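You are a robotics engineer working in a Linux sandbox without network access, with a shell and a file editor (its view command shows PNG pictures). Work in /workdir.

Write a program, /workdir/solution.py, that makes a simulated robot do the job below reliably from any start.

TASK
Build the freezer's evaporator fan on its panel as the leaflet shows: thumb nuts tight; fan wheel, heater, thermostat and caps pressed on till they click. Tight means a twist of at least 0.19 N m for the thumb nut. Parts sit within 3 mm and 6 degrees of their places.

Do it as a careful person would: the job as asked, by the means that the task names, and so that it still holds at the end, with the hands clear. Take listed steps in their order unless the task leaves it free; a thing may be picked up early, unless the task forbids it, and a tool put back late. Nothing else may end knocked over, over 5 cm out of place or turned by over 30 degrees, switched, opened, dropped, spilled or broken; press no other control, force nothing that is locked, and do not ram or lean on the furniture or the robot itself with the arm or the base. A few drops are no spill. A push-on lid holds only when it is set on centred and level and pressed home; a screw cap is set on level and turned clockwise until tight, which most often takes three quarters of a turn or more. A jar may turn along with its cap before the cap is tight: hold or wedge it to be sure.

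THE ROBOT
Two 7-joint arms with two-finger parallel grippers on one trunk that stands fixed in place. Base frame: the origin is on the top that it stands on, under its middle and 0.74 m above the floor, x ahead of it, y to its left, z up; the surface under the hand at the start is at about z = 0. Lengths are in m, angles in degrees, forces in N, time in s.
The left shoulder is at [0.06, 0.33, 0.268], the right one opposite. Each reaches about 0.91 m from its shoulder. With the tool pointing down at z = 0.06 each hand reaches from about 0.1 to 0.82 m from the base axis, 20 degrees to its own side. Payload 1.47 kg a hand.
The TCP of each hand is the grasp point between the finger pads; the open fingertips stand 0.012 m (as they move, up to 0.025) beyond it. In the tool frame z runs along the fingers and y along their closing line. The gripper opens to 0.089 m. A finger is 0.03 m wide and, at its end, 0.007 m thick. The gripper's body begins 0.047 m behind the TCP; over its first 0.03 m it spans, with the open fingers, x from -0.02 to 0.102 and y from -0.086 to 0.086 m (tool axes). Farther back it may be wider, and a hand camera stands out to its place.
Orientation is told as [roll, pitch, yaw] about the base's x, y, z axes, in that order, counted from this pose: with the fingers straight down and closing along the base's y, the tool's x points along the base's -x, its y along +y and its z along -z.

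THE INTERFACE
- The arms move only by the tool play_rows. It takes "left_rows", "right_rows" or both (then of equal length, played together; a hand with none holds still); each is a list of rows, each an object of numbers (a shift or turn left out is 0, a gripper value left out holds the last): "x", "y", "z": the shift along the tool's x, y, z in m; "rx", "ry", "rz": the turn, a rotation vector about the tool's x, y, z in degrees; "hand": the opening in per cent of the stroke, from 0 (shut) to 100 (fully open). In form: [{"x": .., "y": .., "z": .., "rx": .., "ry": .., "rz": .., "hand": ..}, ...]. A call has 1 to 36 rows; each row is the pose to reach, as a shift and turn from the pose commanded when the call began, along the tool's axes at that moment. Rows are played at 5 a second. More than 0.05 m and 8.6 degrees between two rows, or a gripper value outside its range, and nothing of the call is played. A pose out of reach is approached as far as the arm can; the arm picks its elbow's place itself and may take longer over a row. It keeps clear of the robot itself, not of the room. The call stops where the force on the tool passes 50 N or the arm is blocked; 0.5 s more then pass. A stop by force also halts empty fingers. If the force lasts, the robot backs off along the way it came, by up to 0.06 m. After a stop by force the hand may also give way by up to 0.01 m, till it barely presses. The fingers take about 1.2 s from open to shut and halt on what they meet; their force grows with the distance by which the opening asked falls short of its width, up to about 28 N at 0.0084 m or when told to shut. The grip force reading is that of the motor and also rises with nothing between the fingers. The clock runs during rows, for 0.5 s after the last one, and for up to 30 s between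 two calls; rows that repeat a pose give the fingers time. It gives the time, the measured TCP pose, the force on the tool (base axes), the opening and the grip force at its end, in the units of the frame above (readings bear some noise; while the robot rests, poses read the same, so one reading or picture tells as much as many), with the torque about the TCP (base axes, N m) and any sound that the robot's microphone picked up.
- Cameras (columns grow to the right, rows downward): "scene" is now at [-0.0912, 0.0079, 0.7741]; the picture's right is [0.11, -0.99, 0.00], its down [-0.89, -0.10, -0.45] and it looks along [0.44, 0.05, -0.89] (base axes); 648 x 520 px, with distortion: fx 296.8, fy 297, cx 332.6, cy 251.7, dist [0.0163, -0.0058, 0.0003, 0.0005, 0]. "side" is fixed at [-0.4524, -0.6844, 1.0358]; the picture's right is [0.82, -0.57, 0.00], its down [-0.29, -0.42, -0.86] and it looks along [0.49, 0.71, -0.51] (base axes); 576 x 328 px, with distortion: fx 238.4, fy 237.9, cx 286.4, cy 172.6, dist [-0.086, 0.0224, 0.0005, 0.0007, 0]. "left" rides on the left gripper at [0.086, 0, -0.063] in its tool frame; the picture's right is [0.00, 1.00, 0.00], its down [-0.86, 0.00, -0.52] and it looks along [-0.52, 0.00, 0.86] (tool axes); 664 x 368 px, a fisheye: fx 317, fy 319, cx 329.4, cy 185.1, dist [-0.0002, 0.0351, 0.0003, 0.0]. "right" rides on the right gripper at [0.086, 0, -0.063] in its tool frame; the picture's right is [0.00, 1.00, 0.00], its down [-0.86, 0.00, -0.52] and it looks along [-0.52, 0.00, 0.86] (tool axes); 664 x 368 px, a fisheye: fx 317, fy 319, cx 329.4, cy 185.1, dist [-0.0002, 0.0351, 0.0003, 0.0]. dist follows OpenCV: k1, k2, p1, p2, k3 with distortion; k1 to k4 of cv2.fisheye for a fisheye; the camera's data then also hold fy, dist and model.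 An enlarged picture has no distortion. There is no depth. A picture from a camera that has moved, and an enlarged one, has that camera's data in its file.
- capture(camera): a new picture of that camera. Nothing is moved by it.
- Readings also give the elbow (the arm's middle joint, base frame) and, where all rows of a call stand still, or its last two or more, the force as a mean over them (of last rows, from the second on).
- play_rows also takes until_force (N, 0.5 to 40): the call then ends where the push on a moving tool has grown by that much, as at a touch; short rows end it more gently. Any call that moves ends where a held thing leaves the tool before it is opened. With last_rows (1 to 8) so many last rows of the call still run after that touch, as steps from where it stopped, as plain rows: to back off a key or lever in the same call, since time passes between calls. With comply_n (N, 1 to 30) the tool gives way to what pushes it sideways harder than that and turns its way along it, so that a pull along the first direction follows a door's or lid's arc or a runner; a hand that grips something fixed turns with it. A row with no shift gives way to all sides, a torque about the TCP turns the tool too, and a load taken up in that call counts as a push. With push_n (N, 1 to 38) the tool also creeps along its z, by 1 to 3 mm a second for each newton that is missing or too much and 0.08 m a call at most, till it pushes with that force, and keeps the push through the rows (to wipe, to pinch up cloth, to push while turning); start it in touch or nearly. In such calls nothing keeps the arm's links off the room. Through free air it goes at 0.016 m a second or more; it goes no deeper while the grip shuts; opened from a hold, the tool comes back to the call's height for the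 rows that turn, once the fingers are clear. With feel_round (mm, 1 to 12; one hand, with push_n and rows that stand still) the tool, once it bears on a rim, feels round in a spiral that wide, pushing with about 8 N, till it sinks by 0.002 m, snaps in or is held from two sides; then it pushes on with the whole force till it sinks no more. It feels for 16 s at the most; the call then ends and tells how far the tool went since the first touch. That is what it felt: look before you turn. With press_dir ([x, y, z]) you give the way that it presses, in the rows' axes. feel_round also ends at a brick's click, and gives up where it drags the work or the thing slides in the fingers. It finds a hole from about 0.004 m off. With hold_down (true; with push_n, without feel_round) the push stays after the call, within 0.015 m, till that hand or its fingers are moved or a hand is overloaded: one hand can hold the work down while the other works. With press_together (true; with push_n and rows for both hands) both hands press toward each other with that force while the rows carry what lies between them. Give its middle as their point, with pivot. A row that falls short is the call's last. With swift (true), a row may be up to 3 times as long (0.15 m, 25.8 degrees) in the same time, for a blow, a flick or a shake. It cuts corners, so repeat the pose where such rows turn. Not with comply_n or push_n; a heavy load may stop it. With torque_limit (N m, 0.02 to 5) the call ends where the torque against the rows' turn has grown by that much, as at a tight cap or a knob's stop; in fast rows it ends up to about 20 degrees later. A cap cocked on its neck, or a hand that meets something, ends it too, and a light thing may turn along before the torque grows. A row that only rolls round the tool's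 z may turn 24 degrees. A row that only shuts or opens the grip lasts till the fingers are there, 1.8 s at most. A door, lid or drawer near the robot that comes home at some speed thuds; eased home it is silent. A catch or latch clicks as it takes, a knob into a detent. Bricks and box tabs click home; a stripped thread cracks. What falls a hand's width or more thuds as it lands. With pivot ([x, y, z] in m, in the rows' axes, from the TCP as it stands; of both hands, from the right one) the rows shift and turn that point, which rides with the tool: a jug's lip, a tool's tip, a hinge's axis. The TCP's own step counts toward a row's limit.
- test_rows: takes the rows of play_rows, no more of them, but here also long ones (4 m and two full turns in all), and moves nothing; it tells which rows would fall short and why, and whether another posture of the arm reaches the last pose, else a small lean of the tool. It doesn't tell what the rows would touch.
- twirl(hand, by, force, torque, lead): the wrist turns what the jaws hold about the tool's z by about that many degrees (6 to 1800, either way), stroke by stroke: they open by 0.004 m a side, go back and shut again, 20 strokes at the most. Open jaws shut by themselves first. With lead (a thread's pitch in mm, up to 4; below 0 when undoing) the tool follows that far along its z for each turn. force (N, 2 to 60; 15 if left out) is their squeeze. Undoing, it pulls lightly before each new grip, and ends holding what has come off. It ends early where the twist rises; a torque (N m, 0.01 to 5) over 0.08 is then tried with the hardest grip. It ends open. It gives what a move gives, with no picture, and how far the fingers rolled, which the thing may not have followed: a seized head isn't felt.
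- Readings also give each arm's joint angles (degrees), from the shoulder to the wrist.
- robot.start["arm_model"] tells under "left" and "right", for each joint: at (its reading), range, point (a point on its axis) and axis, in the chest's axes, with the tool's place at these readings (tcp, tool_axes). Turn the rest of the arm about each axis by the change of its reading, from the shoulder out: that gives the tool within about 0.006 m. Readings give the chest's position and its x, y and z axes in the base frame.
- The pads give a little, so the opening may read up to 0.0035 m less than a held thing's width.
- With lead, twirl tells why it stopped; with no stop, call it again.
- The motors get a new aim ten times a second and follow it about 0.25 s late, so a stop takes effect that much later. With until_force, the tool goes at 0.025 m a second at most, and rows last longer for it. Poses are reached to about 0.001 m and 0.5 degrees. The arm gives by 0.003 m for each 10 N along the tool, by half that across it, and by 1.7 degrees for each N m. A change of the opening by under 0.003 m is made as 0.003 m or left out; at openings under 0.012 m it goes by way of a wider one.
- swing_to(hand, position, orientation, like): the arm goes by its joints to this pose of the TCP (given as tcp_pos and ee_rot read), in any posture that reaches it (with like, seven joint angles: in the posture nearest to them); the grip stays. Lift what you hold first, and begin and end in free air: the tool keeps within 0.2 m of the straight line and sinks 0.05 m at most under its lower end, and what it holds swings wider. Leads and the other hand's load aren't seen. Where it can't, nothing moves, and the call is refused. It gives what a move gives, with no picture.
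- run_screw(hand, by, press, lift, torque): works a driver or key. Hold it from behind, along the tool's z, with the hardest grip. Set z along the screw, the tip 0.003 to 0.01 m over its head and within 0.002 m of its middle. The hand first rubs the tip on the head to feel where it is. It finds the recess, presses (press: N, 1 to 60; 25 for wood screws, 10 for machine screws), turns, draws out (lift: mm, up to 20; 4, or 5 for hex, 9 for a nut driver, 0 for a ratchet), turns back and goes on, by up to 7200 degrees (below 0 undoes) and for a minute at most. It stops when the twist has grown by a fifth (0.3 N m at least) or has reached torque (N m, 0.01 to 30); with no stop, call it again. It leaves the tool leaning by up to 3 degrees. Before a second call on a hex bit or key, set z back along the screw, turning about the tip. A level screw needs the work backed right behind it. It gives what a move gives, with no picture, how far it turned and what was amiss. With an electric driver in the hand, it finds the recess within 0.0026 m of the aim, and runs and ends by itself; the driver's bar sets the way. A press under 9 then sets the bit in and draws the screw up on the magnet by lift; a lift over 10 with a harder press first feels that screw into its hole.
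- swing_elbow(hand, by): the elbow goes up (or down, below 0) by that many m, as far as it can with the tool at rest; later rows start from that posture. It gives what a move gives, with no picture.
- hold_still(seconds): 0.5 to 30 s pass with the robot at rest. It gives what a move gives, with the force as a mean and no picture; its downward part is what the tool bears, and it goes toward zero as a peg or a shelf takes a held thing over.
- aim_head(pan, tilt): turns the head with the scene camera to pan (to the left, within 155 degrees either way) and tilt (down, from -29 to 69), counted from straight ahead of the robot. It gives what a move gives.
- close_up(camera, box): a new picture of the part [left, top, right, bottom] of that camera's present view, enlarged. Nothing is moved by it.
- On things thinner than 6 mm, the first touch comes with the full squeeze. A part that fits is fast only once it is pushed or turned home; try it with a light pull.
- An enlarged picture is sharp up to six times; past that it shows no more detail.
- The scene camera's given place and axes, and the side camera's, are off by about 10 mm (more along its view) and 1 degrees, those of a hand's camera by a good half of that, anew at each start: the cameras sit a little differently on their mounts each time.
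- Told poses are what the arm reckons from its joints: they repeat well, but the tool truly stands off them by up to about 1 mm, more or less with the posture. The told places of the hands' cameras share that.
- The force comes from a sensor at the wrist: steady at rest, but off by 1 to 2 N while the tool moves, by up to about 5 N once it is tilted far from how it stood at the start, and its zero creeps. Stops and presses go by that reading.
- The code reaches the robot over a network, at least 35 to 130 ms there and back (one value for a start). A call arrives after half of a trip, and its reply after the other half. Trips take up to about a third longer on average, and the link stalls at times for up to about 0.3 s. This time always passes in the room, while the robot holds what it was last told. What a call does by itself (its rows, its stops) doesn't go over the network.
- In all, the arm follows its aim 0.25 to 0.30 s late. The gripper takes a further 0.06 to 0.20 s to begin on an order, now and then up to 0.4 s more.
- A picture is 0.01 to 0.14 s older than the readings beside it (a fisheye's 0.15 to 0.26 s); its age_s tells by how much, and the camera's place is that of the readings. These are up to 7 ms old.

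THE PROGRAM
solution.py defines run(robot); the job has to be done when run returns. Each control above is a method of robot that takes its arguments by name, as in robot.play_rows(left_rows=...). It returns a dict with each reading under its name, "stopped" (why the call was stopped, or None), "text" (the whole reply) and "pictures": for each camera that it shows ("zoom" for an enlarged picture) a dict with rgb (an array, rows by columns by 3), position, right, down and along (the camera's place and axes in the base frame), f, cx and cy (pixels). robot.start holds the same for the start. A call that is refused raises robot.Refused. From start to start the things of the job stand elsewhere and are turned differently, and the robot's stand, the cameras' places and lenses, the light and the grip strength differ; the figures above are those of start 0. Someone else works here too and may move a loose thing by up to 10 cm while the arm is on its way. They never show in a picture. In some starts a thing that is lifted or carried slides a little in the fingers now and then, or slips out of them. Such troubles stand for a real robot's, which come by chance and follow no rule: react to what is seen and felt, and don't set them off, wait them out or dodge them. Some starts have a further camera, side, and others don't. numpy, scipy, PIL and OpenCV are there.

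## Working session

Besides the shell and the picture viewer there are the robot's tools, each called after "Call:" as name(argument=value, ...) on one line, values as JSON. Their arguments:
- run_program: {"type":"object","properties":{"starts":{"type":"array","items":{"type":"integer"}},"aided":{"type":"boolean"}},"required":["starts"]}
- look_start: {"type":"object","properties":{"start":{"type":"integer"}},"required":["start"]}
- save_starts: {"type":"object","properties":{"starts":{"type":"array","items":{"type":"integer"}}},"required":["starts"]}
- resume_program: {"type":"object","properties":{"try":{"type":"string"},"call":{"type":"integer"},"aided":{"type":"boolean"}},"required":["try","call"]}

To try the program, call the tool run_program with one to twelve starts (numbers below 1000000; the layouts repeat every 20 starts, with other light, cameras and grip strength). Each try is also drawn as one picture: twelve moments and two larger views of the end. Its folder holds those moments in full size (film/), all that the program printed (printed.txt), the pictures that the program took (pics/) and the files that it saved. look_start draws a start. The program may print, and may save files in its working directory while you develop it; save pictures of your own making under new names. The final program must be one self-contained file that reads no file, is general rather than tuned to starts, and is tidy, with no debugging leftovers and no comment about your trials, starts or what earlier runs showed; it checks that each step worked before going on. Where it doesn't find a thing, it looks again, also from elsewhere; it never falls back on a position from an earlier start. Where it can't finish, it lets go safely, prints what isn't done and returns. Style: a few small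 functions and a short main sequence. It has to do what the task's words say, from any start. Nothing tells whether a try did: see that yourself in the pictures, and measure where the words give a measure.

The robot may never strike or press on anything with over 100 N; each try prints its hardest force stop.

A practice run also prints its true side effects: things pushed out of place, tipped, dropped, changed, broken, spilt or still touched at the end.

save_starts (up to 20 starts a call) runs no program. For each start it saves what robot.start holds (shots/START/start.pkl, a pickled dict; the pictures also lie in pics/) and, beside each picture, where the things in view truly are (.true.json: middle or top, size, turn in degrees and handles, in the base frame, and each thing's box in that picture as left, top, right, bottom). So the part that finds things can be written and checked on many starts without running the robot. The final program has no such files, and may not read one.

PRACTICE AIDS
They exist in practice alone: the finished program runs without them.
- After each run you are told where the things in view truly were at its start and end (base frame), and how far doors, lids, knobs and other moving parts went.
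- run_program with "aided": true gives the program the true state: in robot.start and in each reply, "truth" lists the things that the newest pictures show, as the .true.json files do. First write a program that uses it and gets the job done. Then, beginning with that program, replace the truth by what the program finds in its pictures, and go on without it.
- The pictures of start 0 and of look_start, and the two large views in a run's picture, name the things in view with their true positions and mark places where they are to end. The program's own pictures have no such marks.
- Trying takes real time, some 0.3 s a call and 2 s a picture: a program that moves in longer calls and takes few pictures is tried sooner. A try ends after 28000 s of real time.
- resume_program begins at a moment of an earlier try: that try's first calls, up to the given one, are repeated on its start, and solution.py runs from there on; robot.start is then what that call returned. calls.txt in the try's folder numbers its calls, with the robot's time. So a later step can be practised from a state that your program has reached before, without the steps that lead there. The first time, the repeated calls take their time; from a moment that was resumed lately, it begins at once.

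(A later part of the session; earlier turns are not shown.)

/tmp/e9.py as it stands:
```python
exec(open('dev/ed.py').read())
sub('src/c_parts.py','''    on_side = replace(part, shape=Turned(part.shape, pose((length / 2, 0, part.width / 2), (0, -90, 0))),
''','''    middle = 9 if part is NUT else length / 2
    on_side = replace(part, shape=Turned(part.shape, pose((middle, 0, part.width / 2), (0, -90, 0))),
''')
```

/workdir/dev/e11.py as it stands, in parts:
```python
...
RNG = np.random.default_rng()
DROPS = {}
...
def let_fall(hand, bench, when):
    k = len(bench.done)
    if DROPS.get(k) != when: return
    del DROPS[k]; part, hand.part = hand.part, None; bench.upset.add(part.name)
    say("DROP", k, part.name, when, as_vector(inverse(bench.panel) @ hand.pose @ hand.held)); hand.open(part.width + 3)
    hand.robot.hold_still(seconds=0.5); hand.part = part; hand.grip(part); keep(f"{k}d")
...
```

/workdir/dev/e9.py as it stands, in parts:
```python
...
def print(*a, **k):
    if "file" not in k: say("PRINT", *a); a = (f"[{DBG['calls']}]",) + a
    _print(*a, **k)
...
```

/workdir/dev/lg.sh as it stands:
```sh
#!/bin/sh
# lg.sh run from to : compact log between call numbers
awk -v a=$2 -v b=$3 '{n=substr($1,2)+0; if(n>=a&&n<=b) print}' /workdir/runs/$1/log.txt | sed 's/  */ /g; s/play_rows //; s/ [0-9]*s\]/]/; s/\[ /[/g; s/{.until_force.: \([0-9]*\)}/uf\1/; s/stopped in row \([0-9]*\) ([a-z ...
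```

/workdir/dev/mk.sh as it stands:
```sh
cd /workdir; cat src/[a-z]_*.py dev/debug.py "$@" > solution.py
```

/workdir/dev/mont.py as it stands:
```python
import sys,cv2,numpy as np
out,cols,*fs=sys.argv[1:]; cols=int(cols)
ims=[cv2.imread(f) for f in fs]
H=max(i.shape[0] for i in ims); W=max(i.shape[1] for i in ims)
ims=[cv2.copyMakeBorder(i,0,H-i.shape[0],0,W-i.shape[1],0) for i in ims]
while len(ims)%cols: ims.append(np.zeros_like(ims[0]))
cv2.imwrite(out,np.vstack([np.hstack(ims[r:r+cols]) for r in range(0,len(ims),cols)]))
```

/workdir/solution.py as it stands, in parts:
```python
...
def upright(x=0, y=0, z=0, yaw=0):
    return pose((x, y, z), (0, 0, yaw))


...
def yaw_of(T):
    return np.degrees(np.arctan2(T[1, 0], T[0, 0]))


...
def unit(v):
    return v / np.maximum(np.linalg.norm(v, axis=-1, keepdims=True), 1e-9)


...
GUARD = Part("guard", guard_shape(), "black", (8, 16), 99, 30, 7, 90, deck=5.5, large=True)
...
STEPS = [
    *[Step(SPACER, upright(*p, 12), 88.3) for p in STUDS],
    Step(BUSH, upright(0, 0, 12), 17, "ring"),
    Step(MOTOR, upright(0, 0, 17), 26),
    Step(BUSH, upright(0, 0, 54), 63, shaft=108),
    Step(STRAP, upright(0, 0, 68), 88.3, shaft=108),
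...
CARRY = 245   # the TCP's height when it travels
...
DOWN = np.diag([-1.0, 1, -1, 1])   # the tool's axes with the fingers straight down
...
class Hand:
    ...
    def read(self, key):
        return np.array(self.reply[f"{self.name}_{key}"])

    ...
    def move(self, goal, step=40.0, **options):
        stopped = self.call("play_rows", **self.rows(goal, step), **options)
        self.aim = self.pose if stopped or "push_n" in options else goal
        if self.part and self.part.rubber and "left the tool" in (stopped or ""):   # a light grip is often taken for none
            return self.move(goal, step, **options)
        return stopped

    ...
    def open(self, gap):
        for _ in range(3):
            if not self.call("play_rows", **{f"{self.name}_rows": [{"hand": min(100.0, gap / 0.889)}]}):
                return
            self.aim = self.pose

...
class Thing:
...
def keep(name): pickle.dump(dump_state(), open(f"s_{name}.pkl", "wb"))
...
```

```bash
cd /workdir; cat dev/slips.py | head -30; grep -h "slipped out\|not on its seat\|shifted too far" runs/0[23]*/printed.txt runs/052*/printed.txt 2>/dev/null | sed 's/^\[[0-9]*\] //' | sort | uniq -c | sort -rn | head -30; ls runs | sed 's/_start.*//' | uniq -c | awk '$1>3{printf "%s:%s ",$2,$1}'; for r in $(ls runs | sed 's/_start.*//' | uniq -c | awk '$1>3{print $2}'); do d=$(ls -d runs/${r}_* | head -1); echo -n "$r:$(grep -c let_fall $d/solution.py) "; done
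```

```text
import glob,re
for f in sorted(glob.glob('runs/0*/log.txt')):
    ls=[l for l in open(f).read().split('\n') if re.match(r'\[\d+ \d+s\] (play_rows|swing_to|twirl|PRINT)',l)]
    if re.match(r'runs/0(3[5789])',f): continue
    for i,l in enumerate(ls):
        if 'slipped out' in l:
            j=max((k for k in range(i) if "'until_force': 9" in ls[k]),default=None)
            if j is None: continue
            t=lambda l:int(re.match(r'\[\d+ (\d+)s',l)[1])
            print(f.split('/')[1], l.split('PRINT')[1].split(':')[0].strip(), 'moves after lift',i-1-j,'dt',t(ls[i-1])-t(ls[j-1]), '|', re.sub(' +',' ',ls[i-1])[:75])
     19 bush: the part slipped out of the fingers
     15 spacer: the part is not on its seat
     12 thumb nut: the part is not on its seat
     10 grommet: the part is not on its seat
      9 bush: the part is not on its seat
      8 thermostat: the part has shifted too far in the fingers
      8 grommet: the part slipped out of the fingers
      4 thumb nut: the part slipped out of the fingers
      3 guard: the part slipped out of the fingers
      3 grommet: the part has shifted too far in the fingers
      2 motor: the part slipped out of the fingers
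      2 guard: the part is not on its seat
      1 thumb nut the part slipped out of the fingers
      1 strap: the part slipped out of the fingers
      1 motor: the part is not on its seat
      1 bush: the part has shifted too far in the fingers
024:4 026:4 027:6 028:8 029:12 030:4 034:12 036:12 039:6 040:12 041:12 043:10 044:8 049:8 050:8 052:12 024:0 026:0 027:0 028:0 029:0 030:0 034:0 036:0 039:0 040:0 041:0 043:4 044:5 049:5 050:5 052:0 
```

```bash
cd /workdir; cat > dev/e13.py <<'EOF'

# practice only: lets the guard fall again and again (needs e11)
SMALL, CHANCE = 0, {}
ROUNDS, PENDING = 5, []
_arr3 = arrive_over_seat
def arrive_over_seat(hand, bench, step):
    seat = _arr3(hand, bench, step)
    if hand.part is GUARD and PENDING:
        PENDING.pop(); origin = next(t.pose for t in bench.taken if t.part is GUARD)
        back = hand.aim; way = (origin - bench.panel)[:2, 3]; far = RNG.uniform(60, 200)
        T = upright(*(back[:2, 3] + far * unit(way) + RNG.uniform(-25, 25, 2)), CARRY, yaw_of(back @ DOWN) + RNG.uniform(-40, 40)) @ DOWN
        hand.move(T); DROPS[15] = "g"; let_fall(hand, bench, "g"); hand.move(back)
    return seat
_step3 = do_step
def do_step(hands, bench, step):
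    if step is not STEPS[15] or len(bench.done) != 15: return _step3(hands, bench, step)
    for k in range(ROUNDS):
        PENDING[:] = [1]; print("ROUND", k); keep(f"r{k}")
        _step3(hands, bench, step)
        if k < ROUNDS - 1:
            bench.done.pop(); bench.failed = []; bench.upset.discard("guard")
            bench.loose.append(Thing(GUARD, bench.panel @ step.seat, urgent=True))
EOF
sh dev/mk.sh dev/e9.py dev/e11.py dev/e13.py; python3 -c "import ast;ast.parse(open('solution.py').read())"; cp -r src dev/src_v14b
```

```text
(no output)
```

Call:
run_program(starts=[8,28,5,12], aided=true)

```text
start 8: the program ran to its end; ended at 2340 s after 1115 calls; force stops 0; side effects: fan guard was dropped, not set down; picture: runs/057_start8/film.png
truly, at the start (base frame, m): fan panel middle [0.368, 0.026, 0.073], turned -95.0 degrees; motor bush middle [0.388, 0.453, 0.011], turned -99.0 degrees; motor bush middle [0.379, 0.395, 0.011], turned -99.0 degrees; fan motor middle [0.4, 0.306, 0.053], turned -99.0 degrees; long spacer middle [0.447, 0.446, 0.032], turned -99.0 degrees; long spacer middle [0.439, 0.391, 0.032], turned -99.0 degrees; motor strap middle [0.261, 0.352, 0.009], turned -99.0 degrees; fan guard middle [0.426, -0.24, 0.012], turned -90.0 degrees; red grommet middle [0.286, -0.291, 0.01], turned -95.0 degrees; red grommet middle [0.283, -0.393, 0.01], turned -123.0 degrees; red grommet middle [0.248, -0.305, 0.01], turned -117.0 degrees; red grommet middle [0.271, -0.341, 0.01], turned -90.0 degrees; thumb nut middle [0.33, 0.458, 0.011], turned -99.0 degrees; thumb nut middle [0.274, 0.467, 0.011], turned -99.0 degrees; evaporator fan wheel middle [0.27, -0.214, 0.019], turned -90.0 degrees; push cap middle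 [0.32, 0.374, 0.014], turned -99.0 degrees
truly, at the end (base frame, m): fan panel middle [0.368, 0.026, 0.073], turned -95.0 degrees; motor bush middle [0.374, 0.081, 0.061], turned -116.0 degrees; motor bush middle [0.374, 0.082, 0.019], turned -89.0 degrees; fan motor middle [0.388, 0.08, 0.063], turned -97.0 degrees; long spacer middle [0.369, 0.035, 0.04], turned -104.0 degrees; long spacer middle [0.378, 0.128, 0.04], turned -144.0 degrees; motor strap middle [0.374, 0.081, 0.073], turned 85.0 degrees; fan guard middle [0.373, 0.081, 0.136], turned -5.0 degrees; red grommet middle [0.316, 0.151, 0.122], turned -178.0 degrees; red grommet middle [0.432, 0.012, 0.122], turned -55.0 degrees; red grommet middle [0.304, 0.024, 0.122], turned -157.0 degrees; red grommet middle [0.443, 0.14, 0.122], turned 157.0 degrees; thumb nut middle [0.369, 0.035, 0.084], turned -56.0 degrees; thumb nut middle [0.378, 0.127, 0.084], turned -71.0 degrees; evaporator fan wheel middle [0.374, 0.082, 0.108], turned -97.0 degrees; push cap middle [0.316, 0.151, 0.142], turned 176.0 degrees
DROPS {}
[232] thumb nut: things no longer lie as they did
[294] thumb nut: the part slipped out of the fingers
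[326] thumb nut: the part slipped out of the fingers
[354] thumb nut: the part lies otherwise than it seemed
[664] ROUND 0
[683] guard: the part slipped out of the fingers
[706] guard: the part has shifted too far in the fingers
[746] ROUND 1
[765] guard: the part slipped out of the fingers
[802] ROUND 2
[822] guard: the part slipped out of the fingers
[831] guard: the fingers did not get to the part
[840] guard: the fingers did not get to the part
[877] ROUND 3
[897] guard: the part slipped out of the fingers
[933] ROUND 4
[952] guard: the part slipped out of the fingers
[1114] The fan is built.

start 28: the program ran to its end; ended at 2262 s after 1121 calls; force stops 0; side effects: fan guard was dropped, not set down; picture: runs/057_start28/film.png
truly, at the start (base frame, m): fan panel middle [0.368, 0.026, 0.073], turned -95.0 degrees; motor bush middle [0.388, 0.453, 0.011], turned -99.0 degrees; motor bush middle [0.379, 0.395, 0.011], turned -99.0 degrees; fan motor middle [0.4, 0.306, 0.053], turned -99.0 degrees; long spacer middle [0.447, 0.446, 0.032], turned -99.0 degrees; long spacer middle [0.439, 0.391, 0.032], turned -99.0 degrees; motor strap middle [0.261, 0.352, 0.009], turned -99.0 degrees; fan guard middle [0.426, -0.24, 0.012], turned -90.0 degrees; red grommet middle [0.286, -0.291, 0.01], turned -95.0 degrees; red grommet middle [0.283, -0.393, 0.01], turned -123.0 degrees; red grommet middle [0.248, -0.305, 0.01], turned -117.0 degrees; red grommet middle [0.271, -0.341, 0.01], turned -90.0 degrees; thumb nut middle [0.33, 0.458, 0.011], turned -99.0 degrees; thumb nut middle [0.274, 0.467, 0.011], turned -99.0 degrees; evaporator fan wheel middle [0.27, -0.214, 0.019], turned -90.0 degrees; push cap middle [0.32, 0.374,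 0.014], turned -99.0 degrees
truly, at the end (base frame, m): fan panel middle [0.368, 0.027, 0.073], turned -95.0 degrees; motor bush middle [0.374, 0.082, 0.061], turned 172.0 degrees; motor bush middle [0.374, 0.082, 0.019], turned -74.0 degrees; fan motor middle [0.388, 0.08, 0.063], turned -95.0 degrees; long spacer middle [0.37, 0.035, 0.04], turned -104.0 degrees; long spacer middle [0.378, 0.127, 0.04], turned -84.0 degrees; motor strap middle [0.374, 0.081, 0.073], turned 85.0 degrees; fan guard middle [0.374, 0.082, 0.136], turned 175.0 degrees; red grommet middle [0.316, 0.152, 0.122], turned -179.0 degrees; red grommet middle [0.431, 0.011, 0.122], turned -69.0 degrees; red grommet middle [0.304, 0.024, 0.122], turned -171.0 degrees; red grommet middle [0.443, 0.139, 0.122], turned 157.0 degrees; thumb nut middle [0.378, 0.127, 0.084], turned -160.0 degrees; thumb nut middle [0.369, 0.036, 0.084], turned 159.0 degrees; evaporator fan wheel middle [0.374, 0.082, 0.108], turned -96.0 degrees; push cap middle [0.304, 0.024, 0.142], turned 106.0 degrees
DROPS {}
[168] bush: the part slipped out of the fingers
[182] bush: the part is not on its seat
[677] ROUND 0
[696] guard: the part slipped out of the fingers
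[733] ROUND 1
[752] guard: the part slipped out of the fingers
[788] ROUND 2
[807] guard: the part slipped out of the fingers
[811] guard: things no longer lie as they did
[846] ROUND 3
[865] guard: the part slipped out of the fingers
[901] ROUND 4
[920] guard: the part slipped out of the fingers
[954] guard: things no longer lie as they did
[958] guard: things no longer lie as they did
[1120] The fan is built.

start 5: the program ran to its end; ended at 3174 s after 1006 calls; force stops 0; side effects: fan guard was dropped, not set down; picture: runs/057_start5/film.png
truly, at the start (base frame, m): fan panel middle [0.356, 0.07, 0.073], turned -176.0 degrees; motor bush middle [0.343, 0.432, 0.011], turned -84.0 degrees; motor bush middle [0.349, 0.374, 0.011], turned -84.0 degrees; fan motor middle [0.391, 0.293, 0.053], turned -84.0 degrees; long spacer middle [0.403, 0.44, 0.032], turned -84.0 degrees; long spacer middle [0.408, 0.385, 0.032], turned -84.0 degrees; motor strap middle [0.245, 0.304, 0.009], turned -84.0 degrees; fan guard middle [0.426, -0.24, 0.012], turned -90.0 degrees; red grommet middle [0.277, -0.288, 0.01], turned 59.0 degrees; red grommet middle [0.237, -0.339, 0.01], turned 177.0 degrees; red grommet middle [0.368, -0.345, 0.01], turned 121.0 degrees; red grommet middle [0.271, -0.341, 0.01], turned -90.0 degrees; thumb nut middle [0.286, 0.423, 0.011], turned -84.0 degrees; thumb nut middle [0.23, 0.418, 0.011], turned -84.0 degrees; evaporator fan wheel middle [0.27, -0.214, 0.019], turned -90.0 degrees; push cap middle [0.297, 0.339, 0.014], turned -84.0 degrees
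truly, at the end (base frame, m): fan panel middle [0.356, 0.07, 0.073], turned -176.0 degrees; motor bush middle [0.412, 0.075, 0.061], turned 171.0 degrees; motor bush middle [0.412, 0.074, 0.019], turned -60.0 degrees; fan motor middle [0.413, 0.061, 0.063], turned -176.0 degrees; long spacer middle [0.365, 0.071, 0.04], turned -171.0 degrees; long spacer middle [0.457, 0.077, 0.04], turned -180.0 degrees; motor strap middle [0.411, 0.074, 0.073], turned -176.0 degrees; fan guard middle [0.392, -0.013, 0.096], turned 145.0 degrees; red grommet middle [0.471, 0.143, 0.122], turned -109.0 degrees; red grommet middle [0.343, 0.134, 0.122], turned -58.0 degrees; red grommet middle [0.351, 0.005, 0.122], turned 21.0 degrees; red grommet middle [0.48, 0.015, 0.122], turned 53.0 degrees; thumb nut middle [0.457, 0.077, 0.084], turned 125.0 degrees; thumb nut middle [0.365, 0.071, 0.084], turned 84.0 degrees; evaporator fan wheel middle [0.412, 0.075, 0.108], turned 94.0 degrees; push cap middle [0.297, 0.339, 0.014], turned -84.0 degrees
DROPS {}
[341] fan wheel: the fingers did not get to the part
[345] fan wheel: things no longer lie as they did
[611] ROUND 0
[630] guard: the part slipped out of the fingers
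[638] guard: the part is not on its seat
[641] guard: the arm can't get there
[641] guard: the arm can't get there
[670] guard: things no longer lie as they did
[704] ROUND 1
[724] guard: the part slipped out of the fingers
[760] ROUND 2
[779] guard: the part slipped out of the fingers
[816] ROUND 3
[836] guard: the part slipped out of the fingers
[873] ROUND 4
[893] guard: the part slipped out of the fingers
[900] guard: the part is not on its seat
[902] guard: the arm can't get there
[903] guard: the arm can't get there
[903] guard: the arm can't get there
[903] guard: the arm can't get there
[911] guard: the part is not on its seat
[913] guard: the arm can't get there
[914] guard: the arm can't get there
[914] guard: the arm can't get there
[914] guard: the arm can't get there
[922] guard: the part is not on its seat
[924] guard: the arm can't get there
[925] guard: the arm can't get there
[925] guard: the arm can't get there
[925] guard: the arm can't get there
[933] guard: the part is not on its seat
[1005] FAILED 15 no guard was found
[1005] Stopped: no guard was found. Not put on: guard, cap, cap, cap, cap

start 12: the program ran to its end; ended at 1857 s after 978 calls; force stops 0; side effects: none; picture: runs/057_start12/film.png
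truly, at the start (base frame, m): fan panel middle [0.295, 0.033, 0.073], turned -87.0 degrees; motor bush middle [0.367, 0.449, 0.011], turned -88.0 degrees; motor bush middle [0.369, 0.391, 0.011], turned -88.0 degrees; fan motor middle [0.405, 0.307, 0.053], turned -88.0 degrees; long spacer middle [0.427, 0.453, 0.032], turned -88.0 degrees; long spacer middle [0.428, 0.398, 0.032], turned -88.0 degrees; motor strap middle [0.26, 0.328, 0.009], turned -88.0 degrees; fan guard middle [0.426, -0.24, 0.012], turned -90.0 degrees; red grommet middle [0.298, -0.38, 0.01], turned -107.0 degrees; red grommet middle [0.346, -0.336, 0.01], turned 57.0 degrees; red grommet middle [0.248, -0.289, 0.01], turned -69.0 degrees; red grommet middle [0.252, -0.345, 0.01], turned -35.0 degrees; thumb nut middle [0.309, 0.445, 0.011], turned -88.0 degrees; thumb nut middle [0.253, 0.443, 0.011], turned -88.0 degrees; evaporator fan wheel middle [0.27, -0.214, 0.019], turned -90.0 degrees; push cap middle [0.314, 0.36, 0.014], turned -88.0 degrees
truly, at the end (base frame, m): fan panel middle [0.295, 0.033, 0.073], turned -87.0 degrees; motor bush middle [0.293, 0.088, 0.061], turned 114.0 degrees; motor bush middle [0.292, 0.088, 0.019], turned -156.0 degrees; fan motor middle [0.306, 0.089, 0.063], turned -88.0 degrees; long spacer middle [0.294, 0.042, 0.04], turned -147.0 degrees; long spacer middle [0.29, 0.134, 0.04], turned -96.0 degrees; motor strap middle [0.292, 0.088, 0.073], turned 93.0 degrees; fan guard middle [0.292, 0.088, 0.136], turned 2.0 degrees; red grommet middle [0.358, 0.027, 0.122], turned -16.0 degrees; red grommet middle [0.232, 0.021, 0.122], turned 125.0 degrees; thumb nut middle [0.294, 0.042, 0.084], turned 56.0 degrees; thumb nut middle [0.29, 0.134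, 0.084], turned 160.0 degrees; evaporator fan wheel middle [0.292, 0.088, 0.108], turned -88.0 degrees; push cap middle [0.359, 0.027, 0.142], turned -126.0 degrees; push cap middle [0.231, 0.021, 0.142], turned -156.0 degrees; push cap middle [0.225, 0.149, 0.142], turned -46.0 degrees
DROPS {}
[564] ROUND 0
[583] guard: the part slipped out of the fingers
[619] ROUND 1
[639] guard: the part slipped out of the fingers
[676] ROUND 2
[696] guard: the part slipped out of the fingers
[732] ROUND 3
[751] guard: the part slipped out of the fingers
[752] guard: the arm can't get there
[788] ROUND 4
[808] guard: the part slipped out of the fingers
[816] guard: the part is not on its seat
[977] The fan is built.
```

```bash
cd /workdir; for s in 8 28 5 12; do echo "== $s"; grep -h "DROP 15\|TRUTH\|SEEN guard\|SEATED guard\|lean 55\|hardest" runs/057_start$s/log.txt | sed 's/  */ /g' | awk '{n=substr($1,2)+0; if(n>560) print}' | cut -c1-120 | grep -v "TRUTH $" | head -50; done
```

```text
== 8
[679 1521s] DROP 15 guard g [ 99.55 10.57 211.69 0.08 -0.09 -176.42]
[684 1526s] SEEN guard tilt 0 461@[371. -12. 58.] 268@[371. -12. 58.] 460@[371. -12. 58.] 459@[371. -12. 58.]
[684 1526s] TRUTH [371, -17, 65]/35
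[688 1566s] TRUTH [371, -17, 65]/35
[712 1626s] SEEN guard tilt 0 364@[391. 395. 13.]
[712 1626s] TRUTH [390, 394, 23]/7
[715 1641s] TRUTH [390, 394, 23]/7
[745 1683s] SEATED guard [-0.16 -0.41 0.23 0.03 0.04 0.17] tool [ 0.17 0.4 -0.23]
[761 1705s] DROP 15 guard g [166.22 60.82 211.98 0.27 -0.1 10.12]
[766 1710s] SEEN guard tilt 0 429@[418. -90. 28.] 427@[418. -90. 28.] 427@[418. -90. 28.]
[766 1710s] TRUTH [419, -91, 37]/9
[770 1750s] TRUTH [419, -91, 37]/9
[801 1799s] SEATED guard [-0.1 0.16 -0.17 -0.07 0.08 -0.05] tool [ 0.04 -0.18 0.17]
[818 1824s] DROP 15 guard g [138.61 54.19 212.51 0.09 -0.39 -17.71]
[823 1830s] SEEN guard tilt 0 399@[388. -42. 32.]
[823 1830s] TRUTH [388, -40, 41]/11
[826 1849s] TRUTH [388, -40, 41]/11
[835 1871s] TRUTH [388, -41, 41]/11
[845 1901s] TRUTH [388, -41, 41]/11
[876 1953s] SEATED guard [-0.57 0.3 0.08 0.05 -0.03 -0.07] tool [ 0.48 0.42 -0.09]
[893 1977s] DROP 15 guard g [145.8 23.51 212.44 0.1 -0.54 11.67]
[898 1983s] SEEN guard tilt 0 414@[385. -65. 32.] 431@[385. -65. 32.] 429@[385. -65. 32.]
[898 1983s] TRUTH [385, -65, 40]/3
[901 2015s] TRUTH [385, -65, 40]/3
[932 2064s] SEATED guard [-0.03 -0.65 0.07 0.04 0.09 0.02] tool [ 0.62 0.2 -0.08]
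[948 2085s] DROP 15 guard g [166.42 31.95 212.33 0.17 0.23 17.01]
[953 2090s] SEEN guard tilt 0 417@[389. -87. 34.]
[953 2090s] TRUTH [389, -87, 42]/0
[957 2112s] TRUTH [389, -87, 42]/0
[988 2164s] SEATED guard [-0.34 0.14 0.23 0.04 -0.09 0.15] tool [ 0.14 -0.34 -0.23]
== 28
[692 1470s] DROP 15 guard g [ 105.55 0.38 213.57 0.24 0.21 -165.12]
[697 1475s] SEEN guard tilt 0 396@[352. -29. 30.] 234@[352. -29. 30.] 261@[353. -29. 30.] 245@[353. -29. 30.] 235@[353. 
[697 1475s] TRUTH [353, -28, 38]/13
[701 1516s] TRUTH [353, -28, 38]/13
[732 1566s] SEATED guard [-0.53 -0.49 0.07 0.05 0.07 0.04] tool [ 0.16 0.71 -0.06]
[748 1589s] DROP 15 guard g [115.87 46.67 212.27 -0.02 -0.11 32.59]
[753 1594s] SEEN guard tilt 0 292@[389. -48. 46.] 292@[389. -48. 35.] 260@[389. -48. 35.] 422@[389. -48. 36.] 257@[389. 
[753 1594s] TRUTH [389, -48, 44]/2
[756 1626s] TRUTH [389, -48, 44]/2
[787 1675s] SEATED guard [ 0.63 -0.64 0.09 0.08 0.05 0.07] tool [ 0.86 0.24 -0.09]
[803 1696s] DROP 15 guard g [126.02 40.8 212.29 -0.09 0.04 -31.88]
[808 1702s] SEEN guard tilt 0 322@[401. -45. 42.]
[808 1702s] TRUTH [400, -45, 41]/3
[811 1715s] TRUTH [400, -45, 41]/3
[814 1725s] TRUTH [400, -45, 41]/3
[845 1776s] SEATED guard [ 0.52 -0.37 0.15 0.05 0.09 0.14] tool [ 0.64 0.06 -0.15]
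[861 1797s] DROP 15 guard g [108.42 44.72 211.32 0.09 0.32 24.72]
[866 1802s] SEEN guard tilt 0 428@[385. -45. 33.]
[866 1802s] TRUTH [386, -44, 41]/13
[869 1823s] TRUTH [386, -44, 41]/13
[900 1873s] SEATED guard [-0.27 0.37 0.18 0.08 -0.06 -0.1 ] tool [ 0.18 0.42 -0.18]
[916 1895s] DROP 15 guard g [156.27 16.54 212.79 -0.3 -0.09 -17.61]
[921 1900s] SEEN guard tilt 0 435@[359. -72. 40.]
[921 1900s] TRUTH [359, -73, 32]/179
[924 1914s] TRUTH [359, -73, 32]/179
[934 1943s] CROWD 38 dislike 0 lean 55
[950 1990s] SEEN guard tilt 0 327@[ 342. -276. 3.]
[950 1990s] TRUTH [341, -275, 12]/0
[954 2004s] TRUTH [341, -275, 12]/0
[958 2013s] TRUTH [341, -275, 12]/0
[962 2023s] TRUTH [341, -275, 12]/0
[994 2087s] SEATED guard [-0.23 -0.45 0.25 0.02 0.1 0.03] tool [ 0.45 0.22 -0.25]
== 5
[626 1307s] DROP 15 guard g [ 5.62 52.33 212.51 0.43 -0.08 -167.61]
[638 1323s] SEATED guard none
[640 1327s] SEEN guard tilt 0 319@[418. -83. 17.] 319@[418. -83. 17.]
[640 1327s] TRUTH [417, -83, 9]/179
[644 1347s] TRUTH [417, -83, 9]/179
[656 1380s] CROWD 4 dislike 0 lean 55
[667 1416s] SEEN guard tilt 0 369@[ 389. -280. 11.]
[667 1416s] TRUTH [389, -279, 12]/0
[670 1424s] TRUTH [389, -279, 12]/0
[673 1429s] TRUTH [389, -279, 12]/0
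[703 1472s] SEATED guard [ 0.53 -0.27 0.08 -0.05 0.07 -0.17] tool [ 0.53 0.27 -0.08]
[720 1500s] DROP 15 guard g [ 11.78 96.94 212.84 -0.25 -0.04 38.61]
[725 1505s] SEEN guard tilt 0 337@[389. -48. 9.] 337@[389. -48. 9.]
[725 1505s] TRUTH [388, -50, 17]/7
[728 1522s] TRUTH [388, -50, 17]/7
[759 1572s] SEATED guard [ 0.03 -0.21 0.31 0.01 0.05 -0.03] tool [ 0.21 0.03 -0.31]
[775 1594s] DROP 15 guard g [ 23.17 209.36 212.32 0.54 -0.02 -19.19]
[780 1600s] SEEN guard tilt 0 401@[ 409. -124. 11.]
[780 1600s] TRUTH [408, -123, 19]/7
[784 1617s] TRUTH [408, -123, 19]/7
[815 1668s] SEATED guard [ 0.36 0.06 0.31 -0.11 0.03 0.08] tool [ 0.37 0.04 -0.31]
[832 1693s] DROP 15 guard g [-14.64 199.33 213.04 0.1 -0.05 16.93]
[837 1698s] SEEN guard tilt 0 393@[ 439. -120. 10.]
[837 1698s] TRUTH [438, -119, 19]/7
[841 1717s] TRUTH [438, -119, 19]/7
[872 1767s] SEATED guard [ 0.53 0.3 0.09 -0.01 -0.03 -0.12] tool [ 0.52 0.31 -0.09]
[889 1794s] DROP 15 guard g [ -6.35 50.32 212.89 -0.24 -0.05 31.57]
[900 1806s] SEATED guard none
[902 1809s] SEEN guard tilt 0 259@[398. -9. 99.] 258@[398. -9. 100.] 231@[391. -14. 95.] 278@[398. -9. 100.] 286@[398. -
[902 1809s] TRUTH [392, -13, 96]/118
[904 1842s] TRUTH [392, -13, 96]/118
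[911 1887s] SEATED guard none
[913 1890s] SEEN guard tilt 0 246@[398. -9. 99.] 254@[398. -9. 99.] 250@[398. -9. 99.] 427@[398. -9. 99.]
[913 1890s] TRUTH [392, -13, 96]/118
[915 1924s] TRUTH [392, -13, 96]/118
[922 1968s] SEATED guard none
[924 1971s] SEEN guard tilt 0 234@[398. -9. 100.] 398@[398. -9. 100.]
[924 1971s] TRUTH [392, -13, 96]/118
[926 2004s] TRUTH [392, -13, 96]/118
[933 2050s] SEATED guard none
[935 2054s] TRUTH [392, -13, 96]/118
[937 2088s] TRUTH [392, -13, 96]/118
[939 2120s] TRUTH [392, -13, 96]/118
[941 2148s] TRUTH [392, -13, 96]/118
[943 2180s] TRUTH [392, -13, 96]/118
[945 2213s] TRUTH [392, -13, 96]/118
[947 2249s] TRUTH [392, -13, 96]/118
[949 2282s] TRUTH [392, -13, 96]/118
[952 2316s] TRUTH [392, -13, 96]/118
[954 2346s] TRUTH [392, -13, 96]/118
== 12
[579 1161s] DROP 15 guard g [ 176.72 67.57 212.25 -0.42 0.01 -159.88]
[584 1167s] SEEN guard tilt 0 422@[374. -84. 22.]
[584 1167s] TRUTH [375, -85, 31]/13
[587 1183s] TRUTH [375, -85, 31]/13
[618 1229s] SEATED guard [ 0.63 -0.29 0.05 -0.1 -0.02 -0.08] tool [ 0.68 0.11 -0.05]
[635 1254s] DROP 15 guard g [146.56 49.72 212.24 -0.01 -0.29 11.2 ]
[640 1259s] SEEN guard tilt 0 324@[439. -39. 7.] 324@[439. -39. 7.]
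[640 1259s] TRUTH [440, -40, 16]/5
[644 1278s] TRUTH [440, -40, 16]/5
[675 1326s] SEATED guard [ 0.17 0.22 0.1 -0. -0.1 -0.09] tool [ 0.27 -0.04 -0.1 ]
[692 1350s] DROP 15 guard g [ 81.88 30.38 212.27 -0. -0.22 -22.76]
[697 1356s] SEEN guard tilt 0 582@[334. 12. 112.] 580@[334. 12. 112.] 583@[334. 12. 112.]
[697 1356s] TRUTH [331, 9, 119]/35
[700 1388s] TRUTH [331, 9, 119]/35
[731 1429s] SEATED guard [ 0.1 -0.4 0.05 0.08 0.06 0.17] tool [ 0.39 0.11 -0.05]
[747 1450s] DROP 15 guard g [ 51.57 37.13 211.89 -0.1 -0.59 34.76]
[752 1455s] SEEN guard tilt 0 532@[328. 25. 107.] 520@[328. 25. 107.] 533@[328. 25. 108.]
[752 1455s] TRUTH [326, 20, 114]/45
[756 1494s] TRUTH [326, 20, 114]/45
[787 1537s] SEATED guard [ 0.59 -0.27 0.01 0. 0.04 -0.03] tool [ 0.53 -0.37 -0.01]
[804 1562s] DROP 15 guard g [119.8 20.88 212.26 -0.49 -0.17 25.5 ]
[809 1567s] TRUTH [317, -22, 38]/12
[816 1604s] SEATED guard none
[818 1607s] SEEN guard tilt 0 221@[317. -23. 30.] 251@[317. -21. 40.] 198@[317. -23. 30.] 205@[317. -23. 30.] 218@[317. 
[818 1607s] TRUTH [317, -22, 38]/12
[821 1641s] TRUTH [317, -22, 38]/12
[852 1690s] SEATED guard [-0.45 0.1 0.14 0.04 -0.04 -0.19] tool [ 0.34 0.31 -0.14]
```

```bash
cd /workdir; ls runs/057_start5/v090*.jpg runs/057_start5/v089*.jpg; python3 dev/mont.py viz/a.png 3 runs/057_start5/v0900.jpg runs/057_start5/v0902.jpg runs/057_start8/v0706.jpg runs/057_start8/v0829.jpg runs/057_start5/v0641.jpg runs/057_start5/film/$(ls runs/057_start5/film | tail -1)
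```

```text
runs/057_start5/v0897.jpg
runs/057_start5/v0899.jpg
runs/057_start5/v0900.jpg
runs/057_start5/v0902.jpg
runs/057_start5/v0904.jpg
runs/057_start5/v0908.jpg[ WARN:0@0.016] global loadsave.cpp:275 findDecoder imread_('runs/057_start8/v0706.jpg'): can't open/read file: check file path/integrity
[ WARN:0@0.018] global loadsave.cpp:275 findDecoder imread_('runs/057_start5/v0641.jpg'): can't open/read file: check file path/integrity
Traceback (most recent call last):
  File "/workdir/dev/mont.py", line 4, in <module>
    H=max(i.shape[0] for i in ims); W=max(i.shape[1] for i in ims)
  File "/workdir/dev/mont.py", line 4, in <genexpr>
    H=max(i.shape[0] for i in ims); W=max(i.shape[1] for i in ims)
          ^^^^^^^
AttributeError: 'NoneType' object has no attribute 'shape'
```

```bash
cd /workdir; sh dev/lg.sh 057_start8 684 722 150 | grep -v "fit P" | head -50; sh dev/lg.sh 057_start28 932 960 150 | head -40; python3 dev/mont.py viz/a.png 3 runs/057_start5/v0902.jpg runs/057_start5/v0904.jpg runs/057_start8/v0691.jpg runs/057_start8/v0701.jpg runs/057_start8/v0704.jpg runs/057_start5/film/$(ls runs/057_start5/film | tail -1) 2>&1 | tail -1; ls runs/057_start8/v0[67][089]*.jpg
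```

```text
[684] SEEN guard tilt 0 461@[371. -12. 58.] 268@[371. -12. 58.] 460@[371. -12. 58.] 459@[371. -12. 58.]
[684] TRUTH [371, -17, 65]/35
[685] swing_to [239.8 -519.7 300.3] [0.0, 0.1, -179.8] F [0.4, 0.2, 0.1] gap 36.7 [-48 -44 1 142 1 82 -48]
[686] swing_to [366.8 -57.6 245.2] [-15.7, -31.3, 113.0] F [0.2, 0.0, -0.7] gap 31.9 [93 36 -46 78 0 101 -24]
[687] CROWD 1 dislike 0 lean 35
[688] TRUTH [371, -17, 65]/35
[689] [367.1 -57.5 245.3] [-15.8, -31.2, 113.1] F [0.2, -0.1, -0.6] gap 39.9 
[690] uf8 [365.8 -57.9 124.5] [-15.8, -31.3, 112.6] F [0.3, -0.1, -0.6] gap 39.9 
[691] fit guard 0.76/1131 [371.24 -12.34 58.04 34.29 -4.58 3.05] tilt 35
[692] uf6 [369.2 -30.8 85.1] [-15.8, -31.3, 112.6] F [0.2, -0.2, -0.3] gap 39.9 
[693] [369.3 -30.8 85.1] [-15.8, -31.3, 112.6] F [0.1, -0.1, -0.3] gap 30.9 
[695] fit guard 0.78/1244 [371.3 -12.38 58.09 34.27 -4.62 3.04] d [0.06 -0.04 0.05 -0.02 -0.04 -0.02]
[696] uf9 [369.3 -30.9 87.8] [-15.8, -31.3, 112.6] F [0.1, -0.2, -1.4] gap 30.9 
[697] uf9 [369.6 -30.3 203.3] [-15.9, -31.0, 112.6] F [0.0, -0.2, -1.4] gap 29.2 
[698] [369.5 -30.2 245.6] [-15.9, -31.0, 112.6] F [0.0, -0.1, -1.4] gap 29.2 
[699] swing_to [373.1 81.2 244.9] [-0.2, -0.2, -170.0] F [-0.2, -0.3, -1.5] gap 29.2 [38 -14 1 128 0 66 48]
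[700] CROWD 1 dislike 4 lean 0
[702] fit guard 0.10/1272 [372.41 81.34 211.85 0.86 1. 87.4 ] d [-0.72 0.02 -0.3 -0.25 1.1 2.39]
[704] fit guard 0.13/1128 [367.05 80.02 221.5 1.02 -0.4 85. ] d [-6.08 -1.31 9.35 0.72 0.27 -0.01]
[705] [373.2 81. 244.9] [-0.2, -0.2, -170.1] F [-0.1, -0.5, -1.6] gap 29.2 
[706] [373.2 81. 244.9] [-0.2, -0.2, -170.1] F [-0.1, -0.4, -1.6] gap 29.2 
[706] PRINT guard: the part has shifted too far in the fingers
[707] swing_to [390.5 399.1 245.7] [-0.1, 0.1, -173.6] F [-0.1, -0.4, -1.4] gap 29.2 [-12 -27 0 139 0 67 -6]
[708] CROWD 1 dislike 2 lean 0
[709] [390.5 398.4 81.8] [-0.1, 0.1, -173.6] F [-0.1, -0.6, -0.7] gap 0.0 r6 the held thing left the tool
[710] [390.5 398.4 81.8] [-0.1, 0.1, -173.7] F [-0.1, -0.5, -0.6] gap 36.7 
[711] [389.9 398.1 244.8] [-0.1, 0.1, -173.6] F [-0.2, -0.4, -0.8] gap 36.7 
[712] SEEN guard tilt 0 364@[391. 395. 13.]
[712] SEEN cap tilt 0 33@[309. 317. 4.] 33@[309. 317. 4.]
[712] TRUTH [390, 394, 23]/7
[713] swing_to [386. 390.5 245.4] [0.0, 5.4, -137.2] F [-0.2, -0.2, -0.4] gap 36.7 [-16 -32 6 144 0 63 32]
[714] CROWD 1 dislike 0 lean 6
[715] TRUTH [390, 394, 23]/7
[716] [385.9 390.3 245.2] [-0.1, 5.4, -137.3] F [-0.2, -0.3, -0.6] gap 39.9 
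[717] uf8 [386.4 390.2 86.5] [-0.1, 5.3, -137.3] F [-0.3, -0.5, -0.6] gap 39.9 
[718] fit guard 0.83/1274 [390.98 394.23 15.11 -0.7 -6.6 87.23] tilt 6
[719] uf6 [388.4 392.6 48.1] [0.5, 6.1, -137.7] F [-0.2, -0.3, -0.5] gap 39.9 
[720] [388.3 392.6 48.3] [0.5, 6.1, -137.7] F [-0.4, -0.3, 0.0] gap 30.4 
[722] fit guard 0.77/1600 [390.88 394.55 15.27 -0.74 -7.4 87.26] d [-0.11 0.32 0.16 0.47 -0.55 0.06]
[932] [381.3 -160.1 395.1] [-0.5, 0.7, 104.6] F [0.1, -0.3, -0.5] gap 16.0 
[933] swing_to [299.9 -120.6 394.4] [0.0, 54.9, 109.7] F [0.2, -0.2, -0.8] gap 16.0 [78 -26 -15 141 7 10 -16]
[934] CROWD 38 dislike 0 lean 55
[935] uf8 [381.4 -345. 200.4] [0.2, 54.9, 110.2] F [0.2, -0.3, -0.8] gap 15.6 
[936] uf8 [366.5 -304.2 190.4] [0.1, 54.9, 110.2] F [0.3, -0.4, 0.1] gap 16.0 
[937] uf8 [350.9 -262.5 170.7] [0.1, 54.9, 110.2] F [0.2, -0.3, -0.4] gap 16.0 
[938] uf8 [336.6 -222.8 138.9] [0.1, 54.8, 110.2] F [0.0, -0.3, -0.8] gap 16.0 
[939] uf8 [326.3 -194.1 99. ] [-0.1, 55.0, 109.8] F [0.6, -0.3, -0.4] gap 16.0 
[940] uf8 [319.3 -174.6 33.4] [-0.2, 55.0, 109.6] F [-0.3, -0.4, -0.2] gap 16.0 
[941] [319.4 -174.6 33.5] [-0.1, 55.0, 109.6] F [0.1, -0.5, -0.1] gap 21.8 
[942] [307. -141.5 59. ] [-0.1, 55.0, 109.6] F [0.2, -0.5, -0.2] gap 21.8 
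[943] [307.5 -140.8 244.8] [0.1, 54.9, 110.1] F [0.1, -0.3, -0.2] gap 21.8 
[944] swing_to [350.9 394.8 358.9] [36.0, -54.7, -30.7] F [0.3, 0.0, 0.1] gap 21.8 [1 -60 0 150 158 -30 3]
[945] swing_to [431.1 347.9 511.3] [103.4, -53.7, -106.5] F [0.4, 0.2, -0.2] gap 21.8 [0 -60 0 150 146 9 -1]
[946] swing_to [433.2 329.9 537.7] [92.7, -9.4, -107.4] F [0.3, 0.0, -0.2] gap 21.8 [0 -60 0 150 99 18 1]
[947] swing_to [433.2 320.1 529. ] [73.7, 37.3, -115.4] F [0.1, -0.1, -0.1] gap 21.8 [0 -60 0 150 49 20 1]
[948] swing_to [413. 329.9 437. ] [0.3, 50.0, -179.7] F [0.0, -0.3, 0.2] gap 21.8 [0 -60 0 150 0 40 0]
[949] swing_to [357.7 -282.2 245.4] [0.0, 0.3, -179.9] F [0.1, -0.2, 0.5] gap 21.8 [63 52 2 36 -2 91 65]
[950] SEEN guard tilt 0 327@[342. -276. 3.]
[950] TRUTH [341, -275, 12]/0
[951] swing_to [239.3 519.4 300. ] [0.1, 0.1, 180.0] F [-0.1, -0.3, 0.5] gap 21.8 [-48 -44 1 142 1 82 -47]
[952] swing_to [342.3 -275.2 245.2] [0.0, -0.1, -169.0] F [0.3, 0.8, -0.1] gap 36.7 [10 -38 0 147 0 71 0]
[953] CROWD 1 dislike 0 lean 0
[954] TRUTH [341, -275, 12]/0
[954] PRINT guard: things no longer lie as they did
[955] swing_to [239.7 -519.8 300.7] [0.1, 0.0, 180.0] F [0.3, 0.9, -0.3] gap 36.7 [-48 -44 1 141 1 82 -47]
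[956] swing_to [326.2 -186.7 244.5] [-2.8, -0.2, -78.6] F [0.2, -0.1, 0.3] gap 21.8 [54 22 9 86 -1 73 164]
[957] CROWD 2 dislike -9 lean 3
[958] TRUTH [341, -275, 12]/0
[958] PRINT guard: things no longer lie as they did
[959] swing_to [239.9 519.7 300.1] [-0.1, 0.1, -180.0] F [0.1, -0.2, 0.6] gap 21.8 [-48 -44 1 142 1 82 -47]
[960] swing_to [341. -275.5 245.2] [0.1, -0.3, 146.2] F [0.1, 0.8, -0.1] gap 36.7 [10 -38 1 147 1 71 44]
runs/057_start8/v0606.jpg
runs/057_start8/v0607.jpg
runs/057_start8/v0609.jpg
runs/057_start8/v0684.jpg
runs/057_start8/v0688.jpg
runs/057_start8/v0691.jpg
runs/057_start8/v0694.jpg
runs/057_start8/v0695.jpg
runs/057_start8/v0701.jpg
runs/057_start8/v0702.jpg
runs/057_start8/v0703.jpg
runs/057_start8/v0704.jpg
runs/057_start8/v0783.jpg
runs/057_start8/v0784.jpg
runs/057_start8/v0785.jpg
runs/057_start8/v0787.jpg
runs/057_start8/v0788.jpg
runs/057_start8/v0789.jpg
runs/057_start8/v0791.jpg
runs/057_start8/v0792.jpg
runs/057_start8/v0793.jpg
```

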